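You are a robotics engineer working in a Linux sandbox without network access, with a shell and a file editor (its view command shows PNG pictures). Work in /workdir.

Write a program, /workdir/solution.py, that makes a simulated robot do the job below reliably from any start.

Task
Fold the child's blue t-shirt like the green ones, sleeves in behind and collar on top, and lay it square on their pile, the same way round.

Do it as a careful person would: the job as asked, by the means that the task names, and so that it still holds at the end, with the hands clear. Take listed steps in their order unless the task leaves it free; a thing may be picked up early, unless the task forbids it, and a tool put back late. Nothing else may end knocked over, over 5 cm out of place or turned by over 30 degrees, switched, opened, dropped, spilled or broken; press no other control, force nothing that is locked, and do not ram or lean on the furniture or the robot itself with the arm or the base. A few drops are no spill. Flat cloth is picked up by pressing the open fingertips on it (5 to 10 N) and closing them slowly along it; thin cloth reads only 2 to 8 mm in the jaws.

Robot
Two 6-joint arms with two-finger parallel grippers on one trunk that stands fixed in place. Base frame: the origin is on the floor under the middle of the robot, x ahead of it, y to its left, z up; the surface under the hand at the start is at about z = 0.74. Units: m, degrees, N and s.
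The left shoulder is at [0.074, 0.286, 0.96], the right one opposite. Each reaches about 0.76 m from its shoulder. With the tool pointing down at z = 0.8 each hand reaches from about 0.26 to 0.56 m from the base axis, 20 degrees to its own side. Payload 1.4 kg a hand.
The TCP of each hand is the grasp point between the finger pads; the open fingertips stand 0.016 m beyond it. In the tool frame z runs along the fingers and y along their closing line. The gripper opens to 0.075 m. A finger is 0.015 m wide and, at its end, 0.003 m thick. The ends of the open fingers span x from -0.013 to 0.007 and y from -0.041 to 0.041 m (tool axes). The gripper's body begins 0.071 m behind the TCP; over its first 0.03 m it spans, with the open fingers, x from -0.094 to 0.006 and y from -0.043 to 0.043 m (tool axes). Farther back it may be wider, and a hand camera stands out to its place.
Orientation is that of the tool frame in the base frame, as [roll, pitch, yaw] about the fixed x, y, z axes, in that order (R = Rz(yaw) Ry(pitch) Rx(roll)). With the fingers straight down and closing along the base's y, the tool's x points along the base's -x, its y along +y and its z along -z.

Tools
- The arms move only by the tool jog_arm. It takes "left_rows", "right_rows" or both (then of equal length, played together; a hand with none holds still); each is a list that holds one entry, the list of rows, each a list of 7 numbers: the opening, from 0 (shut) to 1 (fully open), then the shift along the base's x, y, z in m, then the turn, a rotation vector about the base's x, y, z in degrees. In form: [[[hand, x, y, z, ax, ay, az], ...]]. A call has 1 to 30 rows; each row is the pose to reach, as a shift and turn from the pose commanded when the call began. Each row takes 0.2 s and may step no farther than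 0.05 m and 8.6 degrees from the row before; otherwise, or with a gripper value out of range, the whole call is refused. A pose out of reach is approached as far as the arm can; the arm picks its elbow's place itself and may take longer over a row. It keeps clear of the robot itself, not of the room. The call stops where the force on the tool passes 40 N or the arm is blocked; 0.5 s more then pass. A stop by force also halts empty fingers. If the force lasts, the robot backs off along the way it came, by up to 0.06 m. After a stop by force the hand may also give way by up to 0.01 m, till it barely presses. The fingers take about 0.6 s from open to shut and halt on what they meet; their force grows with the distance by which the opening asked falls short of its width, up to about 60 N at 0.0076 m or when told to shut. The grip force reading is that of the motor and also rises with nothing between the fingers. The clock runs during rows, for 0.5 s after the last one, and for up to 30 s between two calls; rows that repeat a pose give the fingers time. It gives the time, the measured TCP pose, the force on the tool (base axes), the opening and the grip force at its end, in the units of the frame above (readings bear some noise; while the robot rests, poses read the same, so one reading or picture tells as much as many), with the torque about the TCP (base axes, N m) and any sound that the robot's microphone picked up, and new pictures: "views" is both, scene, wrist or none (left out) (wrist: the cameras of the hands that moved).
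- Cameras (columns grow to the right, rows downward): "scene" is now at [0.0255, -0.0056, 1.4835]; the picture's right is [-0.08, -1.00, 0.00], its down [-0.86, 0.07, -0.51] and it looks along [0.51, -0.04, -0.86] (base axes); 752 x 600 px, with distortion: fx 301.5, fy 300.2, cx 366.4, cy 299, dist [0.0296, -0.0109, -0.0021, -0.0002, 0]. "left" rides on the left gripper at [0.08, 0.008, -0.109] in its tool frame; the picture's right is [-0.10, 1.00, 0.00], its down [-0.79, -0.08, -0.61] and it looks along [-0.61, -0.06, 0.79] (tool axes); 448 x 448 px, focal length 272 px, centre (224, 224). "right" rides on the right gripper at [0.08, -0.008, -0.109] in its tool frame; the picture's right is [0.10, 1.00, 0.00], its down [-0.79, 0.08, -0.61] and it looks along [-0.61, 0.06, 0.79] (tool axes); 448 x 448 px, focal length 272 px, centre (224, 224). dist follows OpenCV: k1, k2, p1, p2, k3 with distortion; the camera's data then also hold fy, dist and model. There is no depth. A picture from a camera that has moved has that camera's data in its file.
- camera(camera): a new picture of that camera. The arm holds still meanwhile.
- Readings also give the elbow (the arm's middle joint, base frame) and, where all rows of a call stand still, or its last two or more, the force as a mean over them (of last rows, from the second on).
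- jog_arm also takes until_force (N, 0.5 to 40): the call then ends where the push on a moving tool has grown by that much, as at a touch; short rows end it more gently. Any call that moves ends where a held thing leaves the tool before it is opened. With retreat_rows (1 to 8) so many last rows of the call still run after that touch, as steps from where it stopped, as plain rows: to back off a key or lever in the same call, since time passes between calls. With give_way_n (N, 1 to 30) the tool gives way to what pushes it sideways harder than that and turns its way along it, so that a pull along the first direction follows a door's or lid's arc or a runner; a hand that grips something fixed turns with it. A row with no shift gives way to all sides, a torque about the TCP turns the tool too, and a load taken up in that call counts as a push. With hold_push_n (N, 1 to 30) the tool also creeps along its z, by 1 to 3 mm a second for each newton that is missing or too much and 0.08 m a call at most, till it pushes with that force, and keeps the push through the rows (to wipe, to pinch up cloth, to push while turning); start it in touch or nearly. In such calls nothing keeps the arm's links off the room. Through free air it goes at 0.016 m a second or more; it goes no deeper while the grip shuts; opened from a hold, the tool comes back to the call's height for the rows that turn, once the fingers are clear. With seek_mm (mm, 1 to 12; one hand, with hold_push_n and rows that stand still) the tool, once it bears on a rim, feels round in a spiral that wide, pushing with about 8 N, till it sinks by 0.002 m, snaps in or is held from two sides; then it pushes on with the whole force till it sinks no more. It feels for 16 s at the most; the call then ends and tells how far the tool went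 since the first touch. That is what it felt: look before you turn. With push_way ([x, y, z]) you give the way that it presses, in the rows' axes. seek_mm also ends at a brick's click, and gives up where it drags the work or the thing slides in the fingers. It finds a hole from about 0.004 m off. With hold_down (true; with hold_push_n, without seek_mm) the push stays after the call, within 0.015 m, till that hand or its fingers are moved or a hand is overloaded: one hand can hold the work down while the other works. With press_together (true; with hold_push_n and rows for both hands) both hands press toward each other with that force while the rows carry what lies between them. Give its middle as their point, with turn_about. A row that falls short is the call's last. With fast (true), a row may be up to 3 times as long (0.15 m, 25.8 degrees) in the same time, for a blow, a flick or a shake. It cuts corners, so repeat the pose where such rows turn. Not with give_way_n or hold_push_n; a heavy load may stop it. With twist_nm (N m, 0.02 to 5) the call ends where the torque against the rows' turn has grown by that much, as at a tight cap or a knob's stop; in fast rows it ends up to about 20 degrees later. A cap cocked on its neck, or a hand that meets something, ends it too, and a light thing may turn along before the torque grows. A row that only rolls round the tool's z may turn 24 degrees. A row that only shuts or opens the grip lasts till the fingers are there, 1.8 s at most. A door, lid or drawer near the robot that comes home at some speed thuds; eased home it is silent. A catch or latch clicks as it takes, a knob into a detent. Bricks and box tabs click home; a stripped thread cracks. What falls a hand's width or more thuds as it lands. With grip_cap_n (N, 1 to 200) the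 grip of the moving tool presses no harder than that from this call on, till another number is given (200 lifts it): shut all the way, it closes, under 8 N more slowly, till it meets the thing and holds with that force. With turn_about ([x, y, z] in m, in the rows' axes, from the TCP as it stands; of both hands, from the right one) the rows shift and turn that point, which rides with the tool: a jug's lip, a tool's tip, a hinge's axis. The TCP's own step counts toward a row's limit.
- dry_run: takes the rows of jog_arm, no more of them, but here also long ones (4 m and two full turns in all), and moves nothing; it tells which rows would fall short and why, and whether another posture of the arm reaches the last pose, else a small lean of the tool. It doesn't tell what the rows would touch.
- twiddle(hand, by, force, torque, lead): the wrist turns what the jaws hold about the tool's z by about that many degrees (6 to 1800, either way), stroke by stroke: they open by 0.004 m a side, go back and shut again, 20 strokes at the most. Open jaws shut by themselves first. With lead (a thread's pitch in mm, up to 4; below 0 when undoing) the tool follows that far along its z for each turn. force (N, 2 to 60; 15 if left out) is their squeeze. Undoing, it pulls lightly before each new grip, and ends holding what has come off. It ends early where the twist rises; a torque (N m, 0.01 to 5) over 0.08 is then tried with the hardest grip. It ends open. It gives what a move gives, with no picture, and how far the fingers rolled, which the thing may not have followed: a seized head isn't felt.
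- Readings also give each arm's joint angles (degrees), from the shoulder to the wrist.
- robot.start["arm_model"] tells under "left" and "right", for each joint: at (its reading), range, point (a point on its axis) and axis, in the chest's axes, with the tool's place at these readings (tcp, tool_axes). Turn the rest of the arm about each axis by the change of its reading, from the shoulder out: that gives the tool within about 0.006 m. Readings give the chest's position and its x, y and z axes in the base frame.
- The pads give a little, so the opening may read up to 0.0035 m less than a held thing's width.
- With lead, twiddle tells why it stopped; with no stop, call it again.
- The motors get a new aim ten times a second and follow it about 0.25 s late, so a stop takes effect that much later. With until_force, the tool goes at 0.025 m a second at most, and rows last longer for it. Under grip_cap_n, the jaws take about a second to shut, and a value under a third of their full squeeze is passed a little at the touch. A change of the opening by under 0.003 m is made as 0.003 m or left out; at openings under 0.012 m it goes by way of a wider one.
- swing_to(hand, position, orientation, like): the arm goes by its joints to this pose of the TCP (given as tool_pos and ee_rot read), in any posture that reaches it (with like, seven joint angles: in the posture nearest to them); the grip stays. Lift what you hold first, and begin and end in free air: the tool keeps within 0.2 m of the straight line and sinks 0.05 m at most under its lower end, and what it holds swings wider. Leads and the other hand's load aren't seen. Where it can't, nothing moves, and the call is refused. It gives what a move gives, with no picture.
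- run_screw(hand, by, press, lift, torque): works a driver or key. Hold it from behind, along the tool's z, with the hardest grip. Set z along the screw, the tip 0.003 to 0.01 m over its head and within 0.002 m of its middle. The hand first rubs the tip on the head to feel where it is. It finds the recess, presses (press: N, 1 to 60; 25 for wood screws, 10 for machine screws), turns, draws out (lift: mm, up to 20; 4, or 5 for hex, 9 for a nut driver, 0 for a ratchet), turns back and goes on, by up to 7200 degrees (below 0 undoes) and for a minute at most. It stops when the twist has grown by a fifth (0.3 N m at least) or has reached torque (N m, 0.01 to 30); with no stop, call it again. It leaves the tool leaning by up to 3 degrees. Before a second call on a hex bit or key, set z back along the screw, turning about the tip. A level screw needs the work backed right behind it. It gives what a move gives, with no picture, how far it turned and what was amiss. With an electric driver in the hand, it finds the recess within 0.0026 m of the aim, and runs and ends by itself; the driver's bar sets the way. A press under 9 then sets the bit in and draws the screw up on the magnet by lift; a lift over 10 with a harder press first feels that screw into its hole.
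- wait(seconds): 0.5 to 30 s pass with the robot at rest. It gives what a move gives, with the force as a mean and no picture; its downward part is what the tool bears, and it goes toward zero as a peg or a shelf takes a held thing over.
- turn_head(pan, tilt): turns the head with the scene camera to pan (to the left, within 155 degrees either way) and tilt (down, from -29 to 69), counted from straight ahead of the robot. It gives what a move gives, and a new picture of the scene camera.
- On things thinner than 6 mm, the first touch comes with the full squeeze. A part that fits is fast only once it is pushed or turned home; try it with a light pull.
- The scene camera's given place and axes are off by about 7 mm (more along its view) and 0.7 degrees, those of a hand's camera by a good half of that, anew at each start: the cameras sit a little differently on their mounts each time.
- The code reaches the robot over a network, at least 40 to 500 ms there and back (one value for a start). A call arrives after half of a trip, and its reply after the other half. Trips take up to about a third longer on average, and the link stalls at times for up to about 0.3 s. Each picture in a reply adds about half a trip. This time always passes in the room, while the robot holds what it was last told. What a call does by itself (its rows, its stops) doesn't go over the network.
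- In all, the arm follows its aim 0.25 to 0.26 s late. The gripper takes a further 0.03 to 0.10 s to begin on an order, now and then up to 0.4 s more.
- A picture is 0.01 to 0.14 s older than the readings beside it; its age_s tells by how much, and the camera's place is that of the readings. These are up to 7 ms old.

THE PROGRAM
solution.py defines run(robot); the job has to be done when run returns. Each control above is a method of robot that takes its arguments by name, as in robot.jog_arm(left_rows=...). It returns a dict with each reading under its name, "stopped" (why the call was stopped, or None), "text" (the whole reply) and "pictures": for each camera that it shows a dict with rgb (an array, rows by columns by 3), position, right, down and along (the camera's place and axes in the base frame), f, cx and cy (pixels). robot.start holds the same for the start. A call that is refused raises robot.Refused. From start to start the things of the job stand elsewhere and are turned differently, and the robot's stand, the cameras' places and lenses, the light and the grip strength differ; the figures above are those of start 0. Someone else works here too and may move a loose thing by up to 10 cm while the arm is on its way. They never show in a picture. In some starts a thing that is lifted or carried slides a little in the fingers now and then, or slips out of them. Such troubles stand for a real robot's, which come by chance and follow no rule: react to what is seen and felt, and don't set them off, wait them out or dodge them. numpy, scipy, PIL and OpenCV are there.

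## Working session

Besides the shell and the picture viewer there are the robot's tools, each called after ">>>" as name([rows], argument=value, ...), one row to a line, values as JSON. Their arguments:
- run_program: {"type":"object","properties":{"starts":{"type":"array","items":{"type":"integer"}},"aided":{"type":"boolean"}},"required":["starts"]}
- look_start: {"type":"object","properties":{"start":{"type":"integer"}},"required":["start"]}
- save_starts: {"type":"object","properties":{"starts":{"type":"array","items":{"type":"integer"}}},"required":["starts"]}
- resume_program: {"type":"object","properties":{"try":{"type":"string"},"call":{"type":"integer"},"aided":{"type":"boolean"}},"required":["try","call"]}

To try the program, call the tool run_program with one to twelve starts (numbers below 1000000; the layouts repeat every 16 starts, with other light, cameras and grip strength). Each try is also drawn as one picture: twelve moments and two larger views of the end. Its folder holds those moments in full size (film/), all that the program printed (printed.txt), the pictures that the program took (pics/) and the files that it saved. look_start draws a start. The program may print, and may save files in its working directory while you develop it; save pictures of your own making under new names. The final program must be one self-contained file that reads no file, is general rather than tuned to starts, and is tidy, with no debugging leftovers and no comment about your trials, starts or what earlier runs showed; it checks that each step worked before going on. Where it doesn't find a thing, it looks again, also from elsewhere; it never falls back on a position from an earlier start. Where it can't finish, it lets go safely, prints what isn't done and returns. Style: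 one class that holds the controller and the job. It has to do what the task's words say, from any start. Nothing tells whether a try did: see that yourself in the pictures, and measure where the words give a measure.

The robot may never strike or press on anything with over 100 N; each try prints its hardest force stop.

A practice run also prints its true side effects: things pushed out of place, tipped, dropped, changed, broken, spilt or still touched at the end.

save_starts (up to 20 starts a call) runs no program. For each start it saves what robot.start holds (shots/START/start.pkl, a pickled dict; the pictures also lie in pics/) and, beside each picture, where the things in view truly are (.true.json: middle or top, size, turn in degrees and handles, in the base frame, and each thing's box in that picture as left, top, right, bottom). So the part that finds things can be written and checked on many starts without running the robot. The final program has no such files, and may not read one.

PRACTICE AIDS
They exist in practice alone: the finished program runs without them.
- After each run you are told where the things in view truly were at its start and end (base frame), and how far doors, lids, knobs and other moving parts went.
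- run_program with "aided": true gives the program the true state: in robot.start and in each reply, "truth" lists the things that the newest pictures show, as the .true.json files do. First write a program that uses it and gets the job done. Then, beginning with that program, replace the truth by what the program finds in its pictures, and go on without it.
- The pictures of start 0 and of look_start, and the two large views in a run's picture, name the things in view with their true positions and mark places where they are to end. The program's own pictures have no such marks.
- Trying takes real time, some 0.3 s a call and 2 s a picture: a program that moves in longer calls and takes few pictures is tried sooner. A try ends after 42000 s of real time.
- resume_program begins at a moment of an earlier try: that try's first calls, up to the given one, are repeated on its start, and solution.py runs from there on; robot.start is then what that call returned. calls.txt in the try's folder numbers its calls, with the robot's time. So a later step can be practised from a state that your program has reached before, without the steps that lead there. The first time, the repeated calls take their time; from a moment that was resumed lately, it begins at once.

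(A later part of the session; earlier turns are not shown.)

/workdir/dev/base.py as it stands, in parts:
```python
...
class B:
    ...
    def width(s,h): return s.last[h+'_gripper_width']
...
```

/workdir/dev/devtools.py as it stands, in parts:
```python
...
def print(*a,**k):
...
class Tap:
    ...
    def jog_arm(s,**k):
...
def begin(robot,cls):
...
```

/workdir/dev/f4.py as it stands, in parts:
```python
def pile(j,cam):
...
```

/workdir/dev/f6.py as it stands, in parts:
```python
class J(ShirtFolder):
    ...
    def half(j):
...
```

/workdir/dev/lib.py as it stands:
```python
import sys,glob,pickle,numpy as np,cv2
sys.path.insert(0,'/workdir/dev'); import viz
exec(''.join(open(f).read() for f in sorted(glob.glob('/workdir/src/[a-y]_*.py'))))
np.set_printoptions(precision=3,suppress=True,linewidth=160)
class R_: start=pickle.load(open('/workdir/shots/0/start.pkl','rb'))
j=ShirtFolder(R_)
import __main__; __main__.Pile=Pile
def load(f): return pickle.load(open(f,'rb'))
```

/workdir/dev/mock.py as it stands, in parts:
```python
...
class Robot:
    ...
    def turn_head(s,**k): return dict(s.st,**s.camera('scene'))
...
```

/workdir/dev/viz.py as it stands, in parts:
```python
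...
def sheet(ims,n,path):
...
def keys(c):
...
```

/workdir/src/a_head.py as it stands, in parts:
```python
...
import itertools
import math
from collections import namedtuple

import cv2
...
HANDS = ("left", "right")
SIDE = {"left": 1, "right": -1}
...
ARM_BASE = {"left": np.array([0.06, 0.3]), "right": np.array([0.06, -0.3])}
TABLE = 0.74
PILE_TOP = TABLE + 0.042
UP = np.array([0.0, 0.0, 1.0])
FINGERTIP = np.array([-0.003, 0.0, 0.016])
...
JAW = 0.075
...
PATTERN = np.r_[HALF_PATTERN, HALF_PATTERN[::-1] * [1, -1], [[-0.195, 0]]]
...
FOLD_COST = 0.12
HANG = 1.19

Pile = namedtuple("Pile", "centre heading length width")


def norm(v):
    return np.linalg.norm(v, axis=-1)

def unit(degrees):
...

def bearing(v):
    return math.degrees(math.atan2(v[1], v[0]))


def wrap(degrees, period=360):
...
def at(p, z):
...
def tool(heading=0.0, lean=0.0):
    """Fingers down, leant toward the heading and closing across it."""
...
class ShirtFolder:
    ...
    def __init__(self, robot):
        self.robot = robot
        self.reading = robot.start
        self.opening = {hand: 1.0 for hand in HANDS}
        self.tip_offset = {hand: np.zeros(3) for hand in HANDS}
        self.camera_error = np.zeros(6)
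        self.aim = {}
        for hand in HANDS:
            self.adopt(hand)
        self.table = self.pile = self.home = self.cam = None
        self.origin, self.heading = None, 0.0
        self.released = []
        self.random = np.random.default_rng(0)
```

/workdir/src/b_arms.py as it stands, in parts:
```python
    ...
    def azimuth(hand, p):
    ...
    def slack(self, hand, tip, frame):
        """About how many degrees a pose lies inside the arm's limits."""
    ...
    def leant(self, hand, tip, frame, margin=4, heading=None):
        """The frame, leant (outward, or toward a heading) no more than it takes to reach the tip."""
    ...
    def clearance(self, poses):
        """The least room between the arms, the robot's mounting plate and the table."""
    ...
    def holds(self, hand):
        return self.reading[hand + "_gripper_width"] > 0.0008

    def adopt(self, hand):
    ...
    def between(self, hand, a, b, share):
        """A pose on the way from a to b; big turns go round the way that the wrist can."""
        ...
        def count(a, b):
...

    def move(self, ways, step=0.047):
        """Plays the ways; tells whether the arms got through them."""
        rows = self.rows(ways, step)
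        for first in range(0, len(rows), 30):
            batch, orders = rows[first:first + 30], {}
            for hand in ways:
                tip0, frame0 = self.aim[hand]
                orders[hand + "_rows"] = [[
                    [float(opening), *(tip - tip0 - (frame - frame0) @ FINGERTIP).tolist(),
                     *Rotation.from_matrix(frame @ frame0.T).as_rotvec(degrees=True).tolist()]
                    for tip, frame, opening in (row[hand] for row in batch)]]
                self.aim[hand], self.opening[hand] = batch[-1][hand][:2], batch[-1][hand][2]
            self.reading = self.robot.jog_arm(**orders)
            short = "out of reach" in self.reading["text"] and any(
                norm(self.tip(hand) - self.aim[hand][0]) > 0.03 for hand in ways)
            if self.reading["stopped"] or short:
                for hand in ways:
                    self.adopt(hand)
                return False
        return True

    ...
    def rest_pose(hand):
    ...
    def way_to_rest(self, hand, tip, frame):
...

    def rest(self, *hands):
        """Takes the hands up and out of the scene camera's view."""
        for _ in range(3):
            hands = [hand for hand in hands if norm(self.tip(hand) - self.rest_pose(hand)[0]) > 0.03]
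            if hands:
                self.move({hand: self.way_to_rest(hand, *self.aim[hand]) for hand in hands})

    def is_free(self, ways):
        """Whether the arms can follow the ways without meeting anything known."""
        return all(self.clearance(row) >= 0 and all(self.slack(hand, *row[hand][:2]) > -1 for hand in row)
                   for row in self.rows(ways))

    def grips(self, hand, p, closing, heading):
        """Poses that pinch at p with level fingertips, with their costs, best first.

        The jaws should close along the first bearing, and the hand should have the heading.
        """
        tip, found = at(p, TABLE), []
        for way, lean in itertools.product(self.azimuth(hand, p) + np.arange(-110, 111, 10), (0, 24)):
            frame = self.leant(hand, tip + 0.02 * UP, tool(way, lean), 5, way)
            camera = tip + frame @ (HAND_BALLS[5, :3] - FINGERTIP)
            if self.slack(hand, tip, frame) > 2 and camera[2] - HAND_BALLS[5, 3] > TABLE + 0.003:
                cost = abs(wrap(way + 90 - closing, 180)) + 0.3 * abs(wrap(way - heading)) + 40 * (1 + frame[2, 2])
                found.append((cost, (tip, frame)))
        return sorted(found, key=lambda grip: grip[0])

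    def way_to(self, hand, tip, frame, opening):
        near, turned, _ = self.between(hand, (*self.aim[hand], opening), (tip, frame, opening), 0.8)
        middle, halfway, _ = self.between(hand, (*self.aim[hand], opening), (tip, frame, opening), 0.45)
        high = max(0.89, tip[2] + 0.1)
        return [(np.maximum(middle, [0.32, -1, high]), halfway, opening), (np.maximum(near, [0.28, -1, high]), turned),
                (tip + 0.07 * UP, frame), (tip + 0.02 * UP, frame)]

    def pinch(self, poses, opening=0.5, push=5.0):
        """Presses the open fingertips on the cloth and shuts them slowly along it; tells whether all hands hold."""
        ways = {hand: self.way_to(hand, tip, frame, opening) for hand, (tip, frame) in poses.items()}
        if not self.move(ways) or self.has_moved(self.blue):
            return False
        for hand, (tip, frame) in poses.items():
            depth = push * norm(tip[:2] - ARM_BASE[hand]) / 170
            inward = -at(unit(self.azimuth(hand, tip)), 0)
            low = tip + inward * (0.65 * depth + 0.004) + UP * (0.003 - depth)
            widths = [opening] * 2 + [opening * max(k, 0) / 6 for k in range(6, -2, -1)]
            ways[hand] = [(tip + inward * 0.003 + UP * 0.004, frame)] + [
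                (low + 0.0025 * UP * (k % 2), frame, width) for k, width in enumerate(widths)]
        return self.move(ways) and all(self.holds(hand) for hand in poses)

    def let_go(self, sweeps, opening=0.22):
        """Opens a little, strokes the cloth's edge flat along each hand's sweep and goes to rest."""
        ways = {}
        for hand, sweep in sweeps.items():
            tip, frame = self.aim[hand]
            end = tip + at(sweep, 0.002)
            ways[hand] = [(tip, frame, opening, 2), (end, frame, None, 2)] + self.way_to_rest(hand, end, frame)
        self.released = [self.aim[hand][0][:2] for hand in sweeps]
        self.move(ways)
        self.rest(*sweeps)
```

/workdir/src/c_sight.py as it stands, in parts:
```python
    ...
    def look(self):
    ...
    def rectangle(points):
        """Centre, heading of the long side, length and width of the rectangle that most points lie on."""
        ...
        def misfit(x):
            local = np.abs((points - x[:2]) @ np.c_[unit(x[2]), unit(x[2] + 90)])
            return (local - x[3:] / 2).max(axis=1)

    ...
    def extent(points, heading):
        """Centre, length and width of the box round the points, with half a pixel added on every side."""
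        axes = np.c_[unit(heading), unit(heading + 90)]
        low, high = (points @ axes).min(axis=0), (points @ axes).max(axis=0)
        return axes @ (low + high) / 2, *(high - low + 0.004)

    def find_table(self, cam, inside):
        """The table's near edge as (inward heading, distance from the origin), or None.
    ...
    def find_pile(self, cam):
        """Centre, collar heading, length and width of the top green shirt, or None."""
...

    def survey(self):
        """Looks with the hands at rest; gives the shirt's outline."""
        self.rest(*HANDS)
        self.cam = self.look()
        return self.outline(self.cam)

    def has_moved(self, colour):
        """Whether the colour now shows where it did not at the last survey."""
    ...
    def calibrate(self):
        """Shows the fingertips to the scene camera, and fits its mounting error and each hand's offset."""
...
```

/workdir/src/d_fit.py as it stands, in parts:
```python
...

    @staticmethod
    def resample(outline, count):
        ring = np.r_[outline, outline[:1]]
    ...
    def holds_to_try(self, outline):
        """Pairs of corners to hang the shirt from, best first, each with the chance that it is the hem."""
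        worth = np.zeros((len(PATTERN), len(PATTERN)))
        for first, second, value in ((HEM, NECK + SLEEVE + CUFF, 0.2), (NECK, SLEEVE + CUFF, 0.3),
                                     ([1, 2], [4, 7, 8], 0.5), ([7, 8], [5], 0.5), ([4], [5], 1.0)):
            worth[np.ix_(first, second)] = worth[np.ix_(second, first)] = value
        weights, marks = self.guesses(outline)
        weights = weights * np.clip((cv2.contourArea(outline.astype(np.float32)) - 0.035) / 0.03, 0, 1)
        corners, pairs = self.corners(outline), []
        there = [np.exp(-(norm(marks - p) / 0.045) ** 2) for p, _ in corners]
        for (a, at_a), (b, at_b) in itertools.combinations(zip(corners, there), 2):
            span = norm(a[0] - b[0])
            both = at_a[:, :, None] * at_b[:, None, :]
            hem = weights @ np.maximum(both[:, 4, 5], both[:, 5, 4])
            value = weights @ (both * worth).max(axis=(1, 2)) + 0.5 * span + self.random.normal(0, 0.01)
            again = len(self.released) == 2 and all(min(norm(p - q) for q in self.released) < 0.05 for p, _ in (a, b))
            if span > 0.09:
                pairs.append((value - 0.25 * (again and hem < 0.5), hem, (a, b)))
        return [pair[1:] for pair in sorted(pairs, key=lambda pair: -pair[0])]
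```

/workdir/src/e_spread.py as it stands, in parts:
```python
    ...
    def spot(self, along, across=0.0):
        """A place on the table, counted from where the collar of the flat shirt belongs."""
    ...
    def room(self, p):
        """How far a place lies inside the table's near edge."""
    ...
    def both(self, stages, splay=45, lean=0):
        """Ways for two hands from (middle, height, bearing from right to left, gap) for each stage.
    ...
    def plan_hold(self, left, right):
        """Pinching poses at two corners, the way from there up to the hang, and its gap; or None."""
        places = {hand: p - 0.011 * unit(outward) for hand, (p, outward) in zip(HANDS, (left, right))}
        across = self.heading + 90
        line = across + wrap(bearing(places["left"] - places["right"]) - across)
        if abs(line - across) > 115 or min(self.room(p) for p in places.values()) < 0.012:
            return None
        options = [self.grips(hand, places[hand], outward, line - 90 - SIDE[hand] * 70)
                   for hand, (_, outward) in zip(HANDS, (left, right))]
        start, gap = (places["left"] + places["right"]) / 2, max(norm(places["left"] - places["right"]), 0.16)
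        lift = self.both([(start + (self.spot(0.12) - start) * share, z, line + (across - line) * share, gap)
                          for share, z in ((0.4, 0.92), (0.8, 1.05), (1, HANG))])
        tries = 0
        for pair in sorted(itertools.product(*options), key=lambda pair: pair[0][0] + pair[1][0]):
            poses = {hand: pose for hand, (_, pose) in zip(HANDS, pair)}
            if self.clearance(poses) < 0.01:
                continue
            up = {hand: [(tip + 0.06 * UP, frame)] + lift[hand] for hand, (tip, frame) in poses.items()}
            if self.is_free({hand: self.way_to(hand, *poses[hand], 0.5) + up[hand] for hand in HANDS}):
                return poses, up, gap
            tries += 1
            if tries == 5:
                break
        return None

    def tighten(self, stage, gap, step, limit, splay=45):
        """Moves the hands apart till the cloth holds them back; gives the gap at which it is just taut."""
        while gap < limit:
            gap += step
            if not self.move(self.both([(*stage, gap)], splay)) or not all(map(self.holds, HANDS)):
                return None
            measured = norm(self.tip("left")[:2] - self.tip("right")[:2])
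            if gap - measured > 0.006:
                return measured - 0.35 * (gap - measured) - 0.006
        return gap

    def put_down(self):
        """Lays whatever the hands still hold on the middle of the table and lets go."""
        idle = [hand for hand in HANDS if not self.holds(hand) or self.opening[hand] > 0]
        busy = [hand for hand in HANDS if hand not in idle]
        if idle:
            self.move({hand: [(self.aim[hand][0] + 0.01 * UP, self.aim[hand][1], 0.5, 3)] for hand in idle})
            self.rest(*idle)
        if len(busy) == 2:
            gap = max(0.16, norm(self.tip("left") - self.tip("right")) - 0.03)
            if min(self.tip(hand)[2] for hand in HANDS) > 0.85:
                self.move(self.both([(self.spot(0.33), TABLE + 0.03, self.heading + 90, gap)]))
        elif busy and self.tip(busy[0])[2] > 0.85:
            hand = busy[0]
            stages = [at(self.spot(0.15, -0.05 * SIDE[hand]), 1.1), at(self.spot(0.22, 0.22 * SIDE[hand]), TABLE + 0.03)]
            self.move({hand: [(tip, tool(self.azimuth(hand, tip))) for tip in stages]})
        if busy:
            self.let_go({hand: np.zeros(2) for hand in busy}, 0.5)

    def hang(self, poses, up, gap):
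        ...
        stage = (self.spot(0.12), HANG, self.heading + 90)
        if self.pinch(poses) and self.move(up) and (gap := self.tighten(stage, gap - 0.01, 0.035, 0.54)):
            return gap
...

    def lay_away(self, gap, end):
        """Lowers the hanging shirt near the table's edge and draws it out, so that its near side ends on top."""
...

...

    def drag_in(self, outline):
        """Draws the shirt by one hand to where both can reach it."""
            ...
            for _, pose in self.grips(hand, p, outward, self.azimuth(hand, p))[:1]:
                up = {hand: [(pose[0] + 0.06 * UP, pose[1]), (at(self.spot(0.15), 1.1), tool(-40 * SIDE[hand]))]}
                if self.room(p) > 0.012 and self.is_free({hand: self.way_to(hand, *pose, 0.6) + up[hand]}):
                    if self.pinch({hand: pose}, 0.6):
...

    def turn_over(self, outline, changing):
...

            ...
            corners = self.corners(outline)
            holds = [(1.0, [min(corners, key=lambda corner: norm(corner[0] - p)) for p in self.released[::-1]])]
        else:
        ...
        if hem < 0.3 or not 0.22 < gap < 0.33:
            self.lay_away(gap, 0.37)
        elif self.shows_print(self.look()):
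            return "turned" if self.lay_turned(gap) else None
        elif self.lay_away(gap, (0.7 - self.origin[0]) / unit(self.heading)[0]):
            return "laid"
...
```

```bash
cd /workdir && ls runs/004_start1 runs/004_start5 shots/1 shots/1/pics && python - <<'E'
exec(open('dev/lib.py').read())
import json
ims=[]
for s in (1,5):
    st=load(f'shots/{s}/start.pkl'); c=st['pictures']['scene']
    T=json.load(open(glob.glob(f'shots/{s}/pics/*scene*.true.json')[0])); T=T['things'] if isinstance(T,dict) else T
    for t in T: print(s,t['name'],t['centre'],t.get('yaw'))
    f=sorted(glob.glob(f'runs/004_start{s}/p*scene*.pkl')); c2=load(f[0]) if f else c
    im,px=viz.top(c2,res=0.0022,xr=(-0.2,1.3),yr=(-1.0,1.0)); im=im.copy()
    for h in HANDS: cv2.circle(im,px(ARM_BASE[h]),int(0.675/0.0022),(255,0,0),1); cv2.circle(im,px(ARM_BASE[h]),3,(255,0,0),-1)
    for x in np.arange(0,1.2,0.1):
        for y in np.arange(-0.9,0.95,0.1): cv2.circle(im,px((x,y)),2 if (round(x*10)%5 or round(y*10)%5) else 4,(0,0,255),-1)
    ims.append(im)
viz.sheet(ims,2,'tmp/r.png')
E
```

```text
runs/004_start1:
calls.txt
film
film.png
pics
printed.txt
solution.py
survey.pkl

runs/004_start5:
calls.txt
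film
film.png
pics
printed.txt
solution.py
survey.pkl

shots/1:
pics
start.pkl

shots/1/pics:
000_left.json
000_left.png
000_left.true.json
000_right.json
000_right.png
000_right.true.json
000_scene.json
000_scene.png
000_scene.true.json
1 blue t-shirt [0.412, -0.279, 0.766] None
1 folded green t-shirt [0.137, -0.625, 0.771] -134.0
1 folded green t-shirt [0.138, -0.622, 0.75] -137.0
5 blue t-shirt [0.461, 0.237, 0.766] None
```

View /workdir/tmp/r.png

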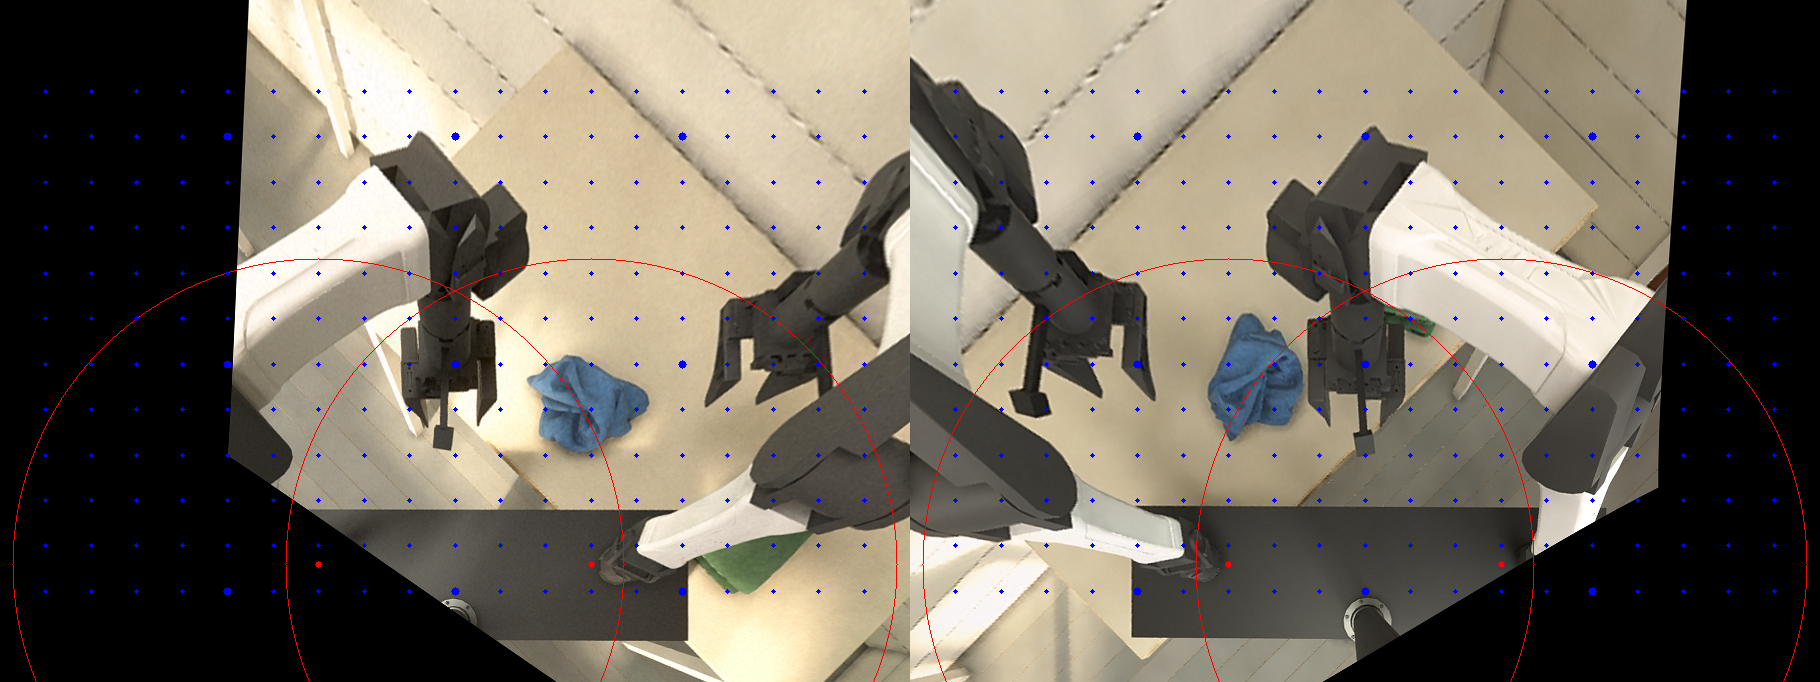

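```bash
cd /workdir && cp -r src src_033 && python - <<'E'
import re
def sub(f,a,b):
    s=open(f).read(); assert s.count(a)==1,(f,a,s.count(a)); open(f,'w').write(s.replace(a,b))
A,B,C,D,E,G='src/a_head.py','src/b_arms.py','src/c_sight.py','src/d_fit.py','src/e_spread.py','src/g_pile.py'
sub(A,'import math\n','import math\nimport re\n')
sub(A,'''HANG = 1.19

Pile = namedtuple("Pile", "centre heading length width")
''','''HANG = 1.19
# Length and width of a folded shirt, and how far from the middle the sides are folded to give that width.
FOLDED = np.array([0.229, 0.189])
SIDE_FOLD = 0.083

Pile = namedtuple("Pile", "centre heading length width")
''')
sub(A,'''def bearing(v):''','''def axes(heading):
    """Columns along and across the heading."""
    return np.c_[unit(heading), unit(heading + 90)]


def bearing(v):''')
s=open(C).read()
s=s.replace('np.c_[unit(x[2]), unit(x[2] + 90)]','axes(x[2])').replace('''        axes = np.c_[unit(heading), unit(heading + 90)]
        low, high = (points @ axes).min(axis=0), (points @ axes).max(axis=0)
        return axes @ (low + high) / 2, *(high - low + 0.004)''','''        low, high = (points @ axes(heading)).min(axis=0), (points @ axes(heading)).max(axis=0)
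        return axes(heading) @ (low + high) / 2, *(high - low + 0.004)''')
s=s.replace('''    def survey(self):''','''    def survey(self, z=TABLE + 0.005):''').replace("return self.outline(self.cam)\n","return self.outline(self.cam, z)\n")
open(C,'w').write(s)
sub(B,'''        return self.reading[hand + "_gripper_width"] > 0.0008''','''        return self.opening[hand] == 0 and 0.0008 < self.reading[hand + "_gripper_width"] < 0.025''')
s=open(B).read()
a=s.index('    def move(self'); b=s.index('    @staticmethod\n    def rest_pose')
s=s[:a]+'''    def orders(self, rows):
        """The rows as the robot takes them."""
        orders = {}
        for hand in rows[0]:
            tip0, frame0 = self.aim[hand]
            orders[hand + "_rows"] = [[
                [float(opening), *(tip - tip0 - (frame - frame0) @ FINGERTIP).tolist(),
                 *Rotation.from_matrix(frame @ frame0.T).as_rotvec(degrees=True).tolist()]
                for tip, frame, opening in (row[hand] for row in rows)]]
        return orders

    def move(self, ways, step=0.047):
        """Plays the ways; tells whether the arms got through them."""
        rows = self.rows(ways, step)
        for first in range(0, len(rows), 30):
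            batch = rows[first:first + 30]
            orders = self.orders(batch)
            for hand, (tip, frame, opening) in batch[-1].items():
                self.aim[hand], self.opening[hand] = (tip, frame), opening
            self.reading = self.robot.jog_arm(**orders)
            short = re.search(r"out of reach.*?row (\\d+)", self.reading["text"])
            if self.reading["stopped"] or short and int(short[1]) < len(batch):
                for hand in ways:
                    self.adopt(hand)
                    if (width := self.reading[hand + "_gripper_width"]) > 0.012:
                        self.opening[hand] = min(1.0, width / JAW)
                return False
        return True

'''+s[b:]
a=s.index('    def rest(self'); b=s.index('    def grips(')
s=s[:a]+'''    def rest(self, *hands):
        """Takes the hands up and out of the scene camera's view, one by one if they are in each other's way."""
        for group in [hands] + [[hand] for hand in hands] * 2:
            group = [hand for hand in group if norm(self.aim[hand][0] - self.rest_pose(hand)[0]) > 0.03]
            if group:
                self.move({hand: self.way_to_rest(hand, *self.aim[hand]) for hand in group})
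        for hand in hands:
            if norm(self.tip(hand) - self.aim[hand][0]) > 0.006:
                self.adopt(hand)

    def is_free(self, ways):
        """Whether the arms can follow the ways without meeting the table, the robot or each other."""
        rows = self.rows(ways)
        if any(self.clearance(row) < -0.01 or min(self.slack(hand, *row[hand][:2]) for hand in row) < -1
               for row in rows):
            return False
        stride = math.ceil(len(rows) / 29)
        sample = rows[stride - 1:-1:stride] + rows[-1:]
        try:
            return "fall short" not in self.robot.dry_run(**self.orders(sample))["text"]
        except self.robot.Refused:
            return False

'''+s[b:]
a=s.index('    def way_to(self')
s=s[:a]+'''    def way_to(self, hand, tip, frame, opening):
        near, turned, _ = self.between(hand, (*self.aim[hand], opening), (tip, frame, opening), 0.8)
        middle, halfway, _ = self.between(hand, (*self.aim[hand], opening), (tip, frame, opening), 0.45)
        high = max(0.89, tip[2] + 0.1)
        return [(np.maximum(middle, [0.32, -1, high]), halfway, opening), (np.maximum(near, [0.28, -1, high]), turned),
                (tip + 0.07 * UP, frame), (tip + 0.02 * UP, frame)]

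    def pressed(self, hand, tip, push):
        """Where to aim so that the soft arm presses on the tip's place with about that force."""
        depth = push * norm(tip[:2] - ARM_BASE[hand]) / 170
        return tip - at(unit(self.azimuth(hand, tip)), 0) * (0.65 * depth + 0.004) + UP * (0.003 - depth)

    def can_pinch(self, poses, then):
        """Whether the hands can pinch at the poses and go on along their ways."""
        return self.is_free({hand: self.way_to(hand, tip, frame, 0.5) + [(self.pressed(hand, tip, 5), frame, None, 3)]
                             + then[hand] for hand, (tip, frame) in poses.items()})

    def pinch(self, poses, opening=0.5, push=5.0):
        """Presses the open fingertips on the cloth and shuts them slowly along it; tells whether all hands hold."""
        ways = {hand: self.way_to(hand, tip, frame, opening) for hand, (tip, frame) in poses.items()}
        if not self.move(ways) or self.has_moved(self.blue):
            return False
        for hand, (tip, frame) in poses.items():
            widths = [opening] * 2 + [opening * max(k, 0) / 6 for k in range(6, -2, -1)]
            ways[hand] = [(self.pressed(hand, tip, 0), frame)] + [
                (self.pressed(hand, tip, push) + 0.0025 * UP * (k % 2), frame, width) for k, width in enumerate(widths)]
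        return self.move(ways) and all(map(self.holds, poses))

    def carry(self, ways, step=0.047):
        """Moves what the hands hold; tells whether they got through with it."""
        return self.move(ways, step) and all(map(self.holds, ways))

    def let_go(self, sweeps, opening=0.22):
        """Opens a little, strokes the cloth's edge flat along each hand's sweep and goes to rest."""
        ways = {}
        for hand, sweep in sweeps.items():
            tip, frame = self.aim[hand]
            end = tip + at(sweep, 0.002)
            ways[hand] = [(tip, frame, opening, 2), (end, frame, None, 2)] + self.way_to_rest(hand, end, frame)
            self.released[hand] = tip[:2]
        self.move(ways)
        self.rest(*sweeps)
'''
open(B,'w').write(s)
sub(A,'self.released = []','self.released = {hand: np.zeros(2) for hand in HANDS}')
sub(D,'again = len(self.released) == 2 and all(min(norm(p - q) for q in self.released) < 0.05 for p, _ in (a, b))','again = all(min(norm(p - q) for q in self.released.values()) < 0.05 for p, _ in (a, b))')
open(D,'a').write('''
    def fit_flat(self, outline):
        """Neck and heading of the shirt lying flat with its collar near, and the share of its outline that fits."""
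        rim, start = self.resample(outline, 160), PATTERN - [PATTERN[0, 0], 0]
        edge = np.roll(start, -1, axis=0) - start

        def misfit(x):
            along, across = ((rim - x[:2]) @ axes(x[2])).T
            offset = np.c_[along / (1 + x[3]), (across - x[5] * along) / (1 + x[4])][:, None] - start
            share = np.clip((offset * edge).sum(axis=2) / norm(edge) ** 2, 0, 1)
            return np.r_[norm(offset - share[..., None] * edge).min(axis=1), 0.1 * x[3:]]

        middle = self.extent(outline, self.heading)[0]
        fits = [least_squares(misfit, [*(middle - axes(heading) @ [0.21, across]), heading, 0, 0, 0], loss="cauchy",
                              f_scale=0.005, x_scale=[0.01, 0.01, 3, 0.03, 0.03, 0.05])
                for heading in self.heading + np.array([-10, 10]) for across in (-0.02, 0.02)]
        x = min(fits, key=lambda fit: fit.cost).x
        return x[:2], x[2] + math.degrees(x[5]), np.mean(misfit(x)[:-3] < 0.012)
''')
s=open(E).read()
s=s.replace('''            if self.clearance(poses) < 0.01:
                continue''','''            if self.clearance(poses) < 0.01 + 0.004 * tries:
                continue''')
s=s.replace('if self.is_free({hand: self.way_to(hand, *poses[hand], 0.5) + up[hand] for hand in HANDS}):','if self.can_pinch(poses, up):')
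s=s.replace('if tries == 5:','if tries == 8:').replace('self.spot(0.12)','self.spot(0.08)')
s=s.replace('''            if not self.move(self.both([(*stage, gap)], splay)) or not all(map(self.holds, HANDS)):''','''            if not self.carry(self.both([(*stage, gap)], splay)):''')
s=s.replace('idle = [hand for hand in HANDS if not self.holds(hand) or self.opening[hand] > 0]','idle = [hand for hand in HANDS if not self.holds(hand)]')
s=s.replace('''        if idle:
            self.move({hand: [(self.aim[hand][0] + 0.01 * UP, self.aim[hand][1], 0.5, 3)] for hand in idle})''','''        if idle:
            self.move({hand: [(self.aim[hand][0] + 0.01 * UP, self.aim[hand][1], 0.5, 3)] for hand in idle})''')
s=s.replace('self.spot(0.33), TABLE + 0.03','self.spot(0.3), TABLE + 0.03').replace('self.spot(0.15, -0.05 * SIDE[hand]), 1.1), at(self.spot(0.22, 0.22 * SIDE[hand])','self.spot(0.12, -0.1 * SIDE[hand]), 1.1), at(self.spot(0.22, 0.18 * SIDE[hand])')
s=s.replace('if self.pinch(poses) and self.move(up) and','if self.pinch(poses) and self.carry(up) and')
a=s.index('    def lay_away'); b=s.index('    def drag_in')
s=s[:a]+'''    def lay_away(self, gap):
        """Lowers the hanging shirt near the table's edge and draws it out, so that its near side ends on top."""
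        stages = [(-0.08, HANG), (-0.08, 1.13), (0.09, 0.99), (0.26, 0.855), (0.365, 0.78), (0.4, TABLE + 0.018)]
        if not self.carry(self.both([(self.spot(along), z, self.heading + 90, gap) for along, z in stages]), 0.04):
            return self.put_down()
        self.let_go({hand: 0.028 * unit(self.heading + 50 * SIDE[hand]) for hand in HANDS})
        return True

    def lay_turned(self, gap):
        """Lays the shirt down a quarter turn round, so that the hands can change over."""
        stages = [(self.spot(0.13, 0.08), 1.14, self.heading + 125), (self.spot(0.16, 0.19), 1.04, self.heading + 148),
                  (self.spot(0.175, 0.11), 0.88, self.heading + 158),
                  (self.spot(0.18, 0.02), TABLE + 0.022, self.heading + 165)]
        if not self.carry(self.both([(*stage, gap) for stage in stages], 70), 0.04):
            return self.put_down()
        self.let_go({"right": 0.025 * unit(self.heading - 45)})
        tip, frame = self.aim["left"]
        self.move({"left": [(tip + at(0.12 * unit(self.heading - 87), 0), frame)]}, 0.04)
        self.let_go({"left": 0.025 * unit(self.heading - 115)})
        return True

'''+s[b:]
s=s.replace('''up = {hand: [(pose[0] + 0.06 * UP, pose[1]), (at(self.spot(0.15), 1.1), tool(-40 * SIDE[hand]))]}''','''up = {hand: [(pose[0] + 0.06 * UP, pose[1]), (at(self.spot(0.12), 1.1), tool(-40 * SIDE[hand]))]}''')
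s=s.replace('self.is_free({hand: self.way_to(hand, *pose, 0.6) + up[hand]})','self.can_pinch({hand: pose}, up)')
s=s.replace('for p in self.released[::-1]])]','\n                            for p in (self.released["right"], self.released["left"])])]').replace('p)) \n','p))\n')
s=s.replace('self.lay_away(gap, 0.37)','self.lay_away(gap)').replace('self.lay_away(gap, (0.7 - self.origin[0]) / unit(self.heading)[0])','self.lay_away(gap)')
open(E,'w').write(s)
E
cat > src/f_fold.py <<'E'

    # ---------------------------------------------------------------- folding

    def farthest(self, outline, neck, heading, way, reach):
        """The outline's point on the table that lies farthest that way; all as (along, across) from the neck."""
        local = (outline - neck) @ axes(heading)
        local = local[(self.room(outline) > 0.005) & (local[:, 0] > reach[0]) & (local[:, 0] < reach[1])]
        return local[np.argmax(local @ way)] if len(local) else None

    def sleeve_end(self, outline, neck, heading, side):
        end = self.farthest(outline, neck, heading, [-0.35, side], (0.03, 0.2))
        return None if end is None else end + [0.005, -0.008 * side]

    def smooth(self, outline, neck, heading):
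        """Draws the sleeves apart, just above the table, till the chest lies flat."""
        places = {hand: neck + axes(heading) @ self.sleeve_end(outline, neck, heading, SIDE[hand]) for hand in HANDS}
        options = {hand: self.grips(hand, p, heading + 90, heading) for hand, p in places.items()}
        if not all(options.values()):
            return
        poses, across = {hand: found[0][1] for hand, found in options.items()}, places["left"] - places["right"]
        stage = ((places["left"] + places["right"]) / 2, TABLE + 0.018, bearing(across))
        up = self.both([(*stage, norm(across) - 0.01)], 90)
        if not self.can_pinch(poses, up):
            return
        if self.pinch(poses) and self.carry(up) and (gap := self.tighten(stage, norm(across) - 0.01, 0.018, 0.44, 90)):
            self.move(self.both([(stage[0], TABLE + 0.012, stage[2], gap)], 90))
            self.let_go({hand: 0.025 * SIDE[hand] * across / norm(across) for hand in HANDS}, 0.3)
        else:
            self.put_down()

    def fold_over(self, p, q, heading, rise, low):
        """Pinches the cloth's edge at p, or as near as can be reached, and turns it over to q."""
        hands = sorted(HANDS, key=lambda hand: max(norm(p - ARM_BASE[hand]), norm(q - ARM_BASE[hand])))
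        angles = np.linspace(0, np.pi, 7)[1:]
        for back, hand in itertools.product(np.arange(0, 0.07, 0.005), hands):
            start = p - back * unit(heading)
            for cost, (tip, frame) in self.grips(hand, start, heading + 90, heading)[:1]:
                arc = [at(start + (q - p) * share, TABLE + 0.01 + (low - 0.01) * share + rise * height)
                       for share, height in zip((1 - np.cos(angles)) / 2, np.sin(angles))]
                level = tool(bearing(frame[:2, 1]) - 90)
                way = {hand: [(point, self.leant(hand, point, level)) for point in arc]}
                if cost < 60 and self.can_pinch({hand: (tip, frame)}, way):
                    if self.pinch({hand: (tip, frame)}) and self.carry(way, 0.035):
                        self.let_go({hand: 0.032 * (q - p) / norm(q - p)})
                        return True
                    return self.put_down()
        return None

    def fold_sides(self, outline, neck, heading):
        """Folds each sleeve and hem corner over the back; gives the outline then, or None."""
        for side, sleeve in itertools.product((1, -1), (True, False)):
            for _ in range(3):
                if sleeve:
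                    p = self.sleeve_end(outline, neck, heading, side)
                else:
                    p = self.farthest(outline, neck, heading, [0.6, side], (0.33, 0.5))
                if p is None or side * p[1] < SIDE_FOLD + 0.03:
                    break
                if not sleeve:
                    p = p - [0.014, 0.005 * side]
                q = [p[0], 2 * SIDE_FOLD * side - (p[1] if sleeve else 0.143 * side)]
                self.fold_over(neck + axes(heading) @ p, neck + axes(heading) @ q, heading,
                               *((0.075, 0.018) if sleeve else (0.035, 0.014)))
                if (outline := self.survey()) is None:
                    return None
        return outline

    def facing(self, middle, z, heading, gap, inward, lean=28):
        """Poses of two hands that hold the ends of an edge, turned inward by that angle from the heading."""
        poses = {}
        for hand in HANDS:
            tip = at(middle + SIDE[hand] * gap / 2 * unit(heading + 90), z)
            poses[hand] = (tip, self.leant(hand, tip, tool(heading - inward * SIDE[hand], lean)))
        return poses

    @staticmethod
    def chain(stages):
        return {hand: [stage[hand] for stage in stages] for hand in HANDS}

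    def corner_poses(self, places, heading, inward, lean, z=TABLE):
        poses = {}
        for hand, p in places.items():
            way = heading - inward * SIDE[hand]
            poses[hand] = (at(p, z), self.leant(hand, at(p, z), tool(way, lean), 4, way))
        return poses

    def fold_collar(self, outline):
        """Turns the collar half of the strip over onto the hem half."""
        middle, heading, _, _ = self.rectangle(outline)
        heading = self.heading + wrap(heading - self.heading, 180)
        along, across = axes(heading).T
        neck = middle + along * ((outline - middle) @ along).min()
        places = {hand: outline[np.argmax(outline @ (SIDE[hand] * across - 0.45 * along))]
                  - 0.01 * SIDE[hand] * across + 0.006 * along for hand in HANDS}
        gap = (places["left"] - places["right"]) @ across + 0.004
        inset = ((places["left"] + places["right"]) / 2 - neck) @ along
        rise = self.chain([self.facing(neck + (inset + ahead) * along, TABLE + z, heading, gap, inward)
                           for ahead, z, inward in ((0.015, 0.04, 110), (0.05, 0.1, 95), (0.11, 0.15, 90))])
        if not (self.pinch(self.corner_poses(places, heading, 125, 25), 0.55, 4) and self.carry(rise, 0.04)):
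            return self.put_down()
        seen = self.outline(self.look())
        hem = neck + along * ((outline if seen is None else seen) - neck).dot(along).max() - inset * along
        fall = self.chain([self.facing(hem - short * along, TABLE + z, heading, gap, inward) for short, z, inward
                           in ((0.18, 0.165, 90), (0.08, 0.12, 85), (0.015, 0.06, 80), (0, 0.035, 80))])
        if not self.carry(fall, 0.035):
            return self.put_down()
        self.let_go({hand: 0.02 * along + 0.015 * SIDE[hand] * across for hand in HANDS}, 0.3)
        return heading
E
cat > src/g_pile.py <<'E'

    # ---------------------------------------------------------------- the pile

    def slide_pile(self, goals, thickness=0.0):
        """Rests the open fingertips on the pile and slides it through the goals, (centre, heading) each."""
        stages = [self.pile[:2]] + goals
        last = stages[-1][0] - stages[-2][0]
        stages.append((stages[-1][0] + 0.015 * last / max(norm(last), 0.015), stages[-1][1]))
        hand = min(HANDS, key=lambda hand: max(norm(centre - ARM_BASE[hand]) for centre, _ in stages))
        offset = np.mean([wrap(self.azimuth(hand, centre) - heading) for centre, heading in stages])
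        tips = [at(centre, PILE_TOP - (0.008 if thickness else 0.012)) for centre, _ in stages]
        way = [(tip, self.leant(hand, tip, tool(heading + offset), 4, heading + offset))
               for tip, (_, heading) in zip(tips, stages)]
        top, frame = at(tips[0], PILE_TOP + thickness), way[0][1]
        done = (self.move({hand: self.way_to(hand, top, frame, 1.0)})
                and not self.has_moved(self.blue if thickness else self.green)
                and self.move({hand: [(top + 0.003 * UP, frame), (*way[0], None, 2)] + way[1:]}, 0.02))
        self.rest(hand)
        return done

    def fetch_pile(self, packet):
        """Slides the pile to just in front of the folded shirt, the same way round."""
        along, across = axes(packet.heading).T
        goal = packet.centre - along * (packet.length / 2 + FOLDED[0] / 2 + 0.025)
        goal = goal + along * np.clip(0.06 - self.room(goal), 0, 0.015)
        for _ in range(4):
            aside = (self.pile.centre - goal) @ across
            if norm(self.pile.centre - goal) < 0.025 and abs(wrap(self.pile.heading - packet.heading)) < 12:
                return True
            beside = [(goal + across * np.sign(aside) * 0.25, packet.heading)] if abs(aside) > 0.25 else []
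            self.slide_pile(beside + [(goal, packet.heading)])
            self.survey()
            self.pile = self.find_pile(self.cam) or self.pile
        return False

    def draw_on(self, outline, packet):
        """Takes the folded shirt by the corners of its fold and draws it over the pile."""
        along, across = axes(packet.heading).T
        places = {hand: outline[np.argmax(outline @ (SIDE[hand] * across - along))]
                  - 0.018 * SIDE[hand] * across + 0.008 * along for hand in HANDS}
        start, gap = (places["left"] + places["right"]) / 2, norm(places["left"] - places["right"]) + 0.002
        ahead = unit(self.pile.heading)
        end = self.pile.centre + axes(self.pile.heading) @ ((start - packet.centre) @ axes(packet.heading) + [0.012, 0])
        way = self.chain([self.facing(middle, z, heading, gap, 90) for middle, z, heading in (
            (start, TABLE + 0.03, packet.heading), (start - 0.015 * along, PILE_TOP + 0.04, packet.heading),
            (end + 0.14 * ahead, PILE_TOP + 0.07, self.pile.heading), (end + 0.06 * ahead, PILE_TOP + 0.06, self.pile.heading),
            (end + 0.003 * ahead, PILE_TOP + 0.035, self.pile.heading), (end, PILE_TOP + 0.012, self.pile.heading))])
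        if not (self.pinch(self.corner_poses(places, packet.heading, 90, 28), 0.7, 4) and self.carry(way, 0.027)):
            return self.put_down()
        self.let_go({hand: 0.02 * SIDE[hand] * across - 0.005 * ahead for hand in HANDS}, 0.45)
        return True
E
cat > src/h_job.py <<'E'

    # ---------------------------------------------------------------- the job

    def prepare(self):
        self.rest(*HANDS)
        self.reading = self.robot.turn_head(pan=0, tilt=58)
        self.survey()
        self.calibrate()
        outline = self.survey()
        self.table = self.find_table(self.cam, outline.mean(axis=0))
        self.origin = np.array([max(0.29, self.table[1] + 0.02), 0.0])
        self.home = self.pile = self.find_pile(self.cam)
        reach = self.pile.centre[1] + 0.0945 * abs(unit(self.pile.heading)[0]) + 0.1145 * abs(unit(self.pile.heading)[1])
        if reach > self.origin[1] - 0.26:
            self.slide_pile([(self.pile.centre + [0, self.origin[1] - 0.28 - reach], self.pile.heading)])
            self.survey()
            self.pile = self.find_pile(self.cam)
E
cat > dev/u2.py <<'E'
def finish(j,O):
    neck,hd,fit=j.fit_flat(O); print('FLAT',neck,hd,fit)
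    j.smooth(O,neck,hd); j.robot.tag='smooth'; O=j.survey()
    neck,hd,fit=j.fit_flat(O); print('FLAT',neck,hd,fit)
    O=j.fold_sides(O,neck,hd); print('STRIP',j.extent(O,hd))
    hd=j.fold_collar(O); j.robot.tag='packet'; O=j.survey(TABLE+0.012)
    if hd is None: return
    c,l,w=j.extent(O,hd); pk=Pile(c,hd,l,w); print('PACKET',pk,j.robot.blue)
    j.pile=j.find_pile(j.cam); print('FETCH',j.fetch_pile(pk),j.pile)
    O=j.outline(j.cam,TABLE+0.012); c,l,w=j.extent(O,hd); pk=Pile(c,hd,l,w)
    print('ON',j.draw_on(O,pk)); j.robot.tag='on'; O=j.survey(PILE_TOP+0.005); print('STACK',j.extent(O,j.pile.heading),j.pile,j.robot.truth)
    j.slide_pile([j.home[:2]],0.02); j.robot.tag='home'; j.survey()
def run(robot):
    j=begin(robot,ShirtFolder); j.released={h:np.zeros(2) for h in HANDS}
    finish(j,j.survey())
E
python - <<'E'
exec(open('/workdir/dev/lib.py').read())
import time
for f in ['runs/033_start18/p019_scene_laid4.pkl','runs/033_start20/p020_scene_laid4.pkl','runs/019_start7/p06_scene_laid.pkl','runs/022_start7/p01_scene_flat.pkl','runs/033_start16/p022_scene_laid5.pkl','runs/033_start24/p011_scene_laid1.pkl','runs/033_start24/p013_scene_laid2.pkl']:
    c=load(f); t=time.time(); r=j.fit_flat(j.outline(c)); K=viz.keys(c); print(r,K[4],round(bearing((K[0]+K[1])[:2]/2-K[4][:2]),1),round(time.time()-t,2))
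E
tail -3 runs/033_start20/calls.txt runs/033_start18/calls.txt
```

```text
(array([0.318, 0.023]), np.float64(-0.48705555354287355), np.float64(0.89375)) [0.327 0.04  0.743] -5.7 0.09
(array([0.291, 0.016]), np.float64(1.996850334556193), np.float64(0.93125)) [0.298 0.025 0.742] 0.6 0.07
(array([0.309, 0.095]), np.float64(-8.079074794402008), np.float64(0.75)) [0.313 0.105 0.743] -10.3 0.08
(array([0.298, 0.069]), np.float64(-4.658587342389197), np.float64(0.9125)) [0.303 0.072 0.742] -6.4 0.07
(array([ 0.262, -0.027]), np.float64(5.343119650082373), np.float64(0.49375)) [0.523 0.071 0.756] -75.5 0.15
(array([0.244, 0.037]), np.float64(-4.399144220805377), np.float64(0.6625)) [0.652 0.1   0.743] -153.0 0.06
(array([0.352, 0.009]), np.float64(-1.200548486243023), np.float64(0.625)) [0.487 0.007 0.742] 178.3 0.1tail: option used in invalid context -- 3
```

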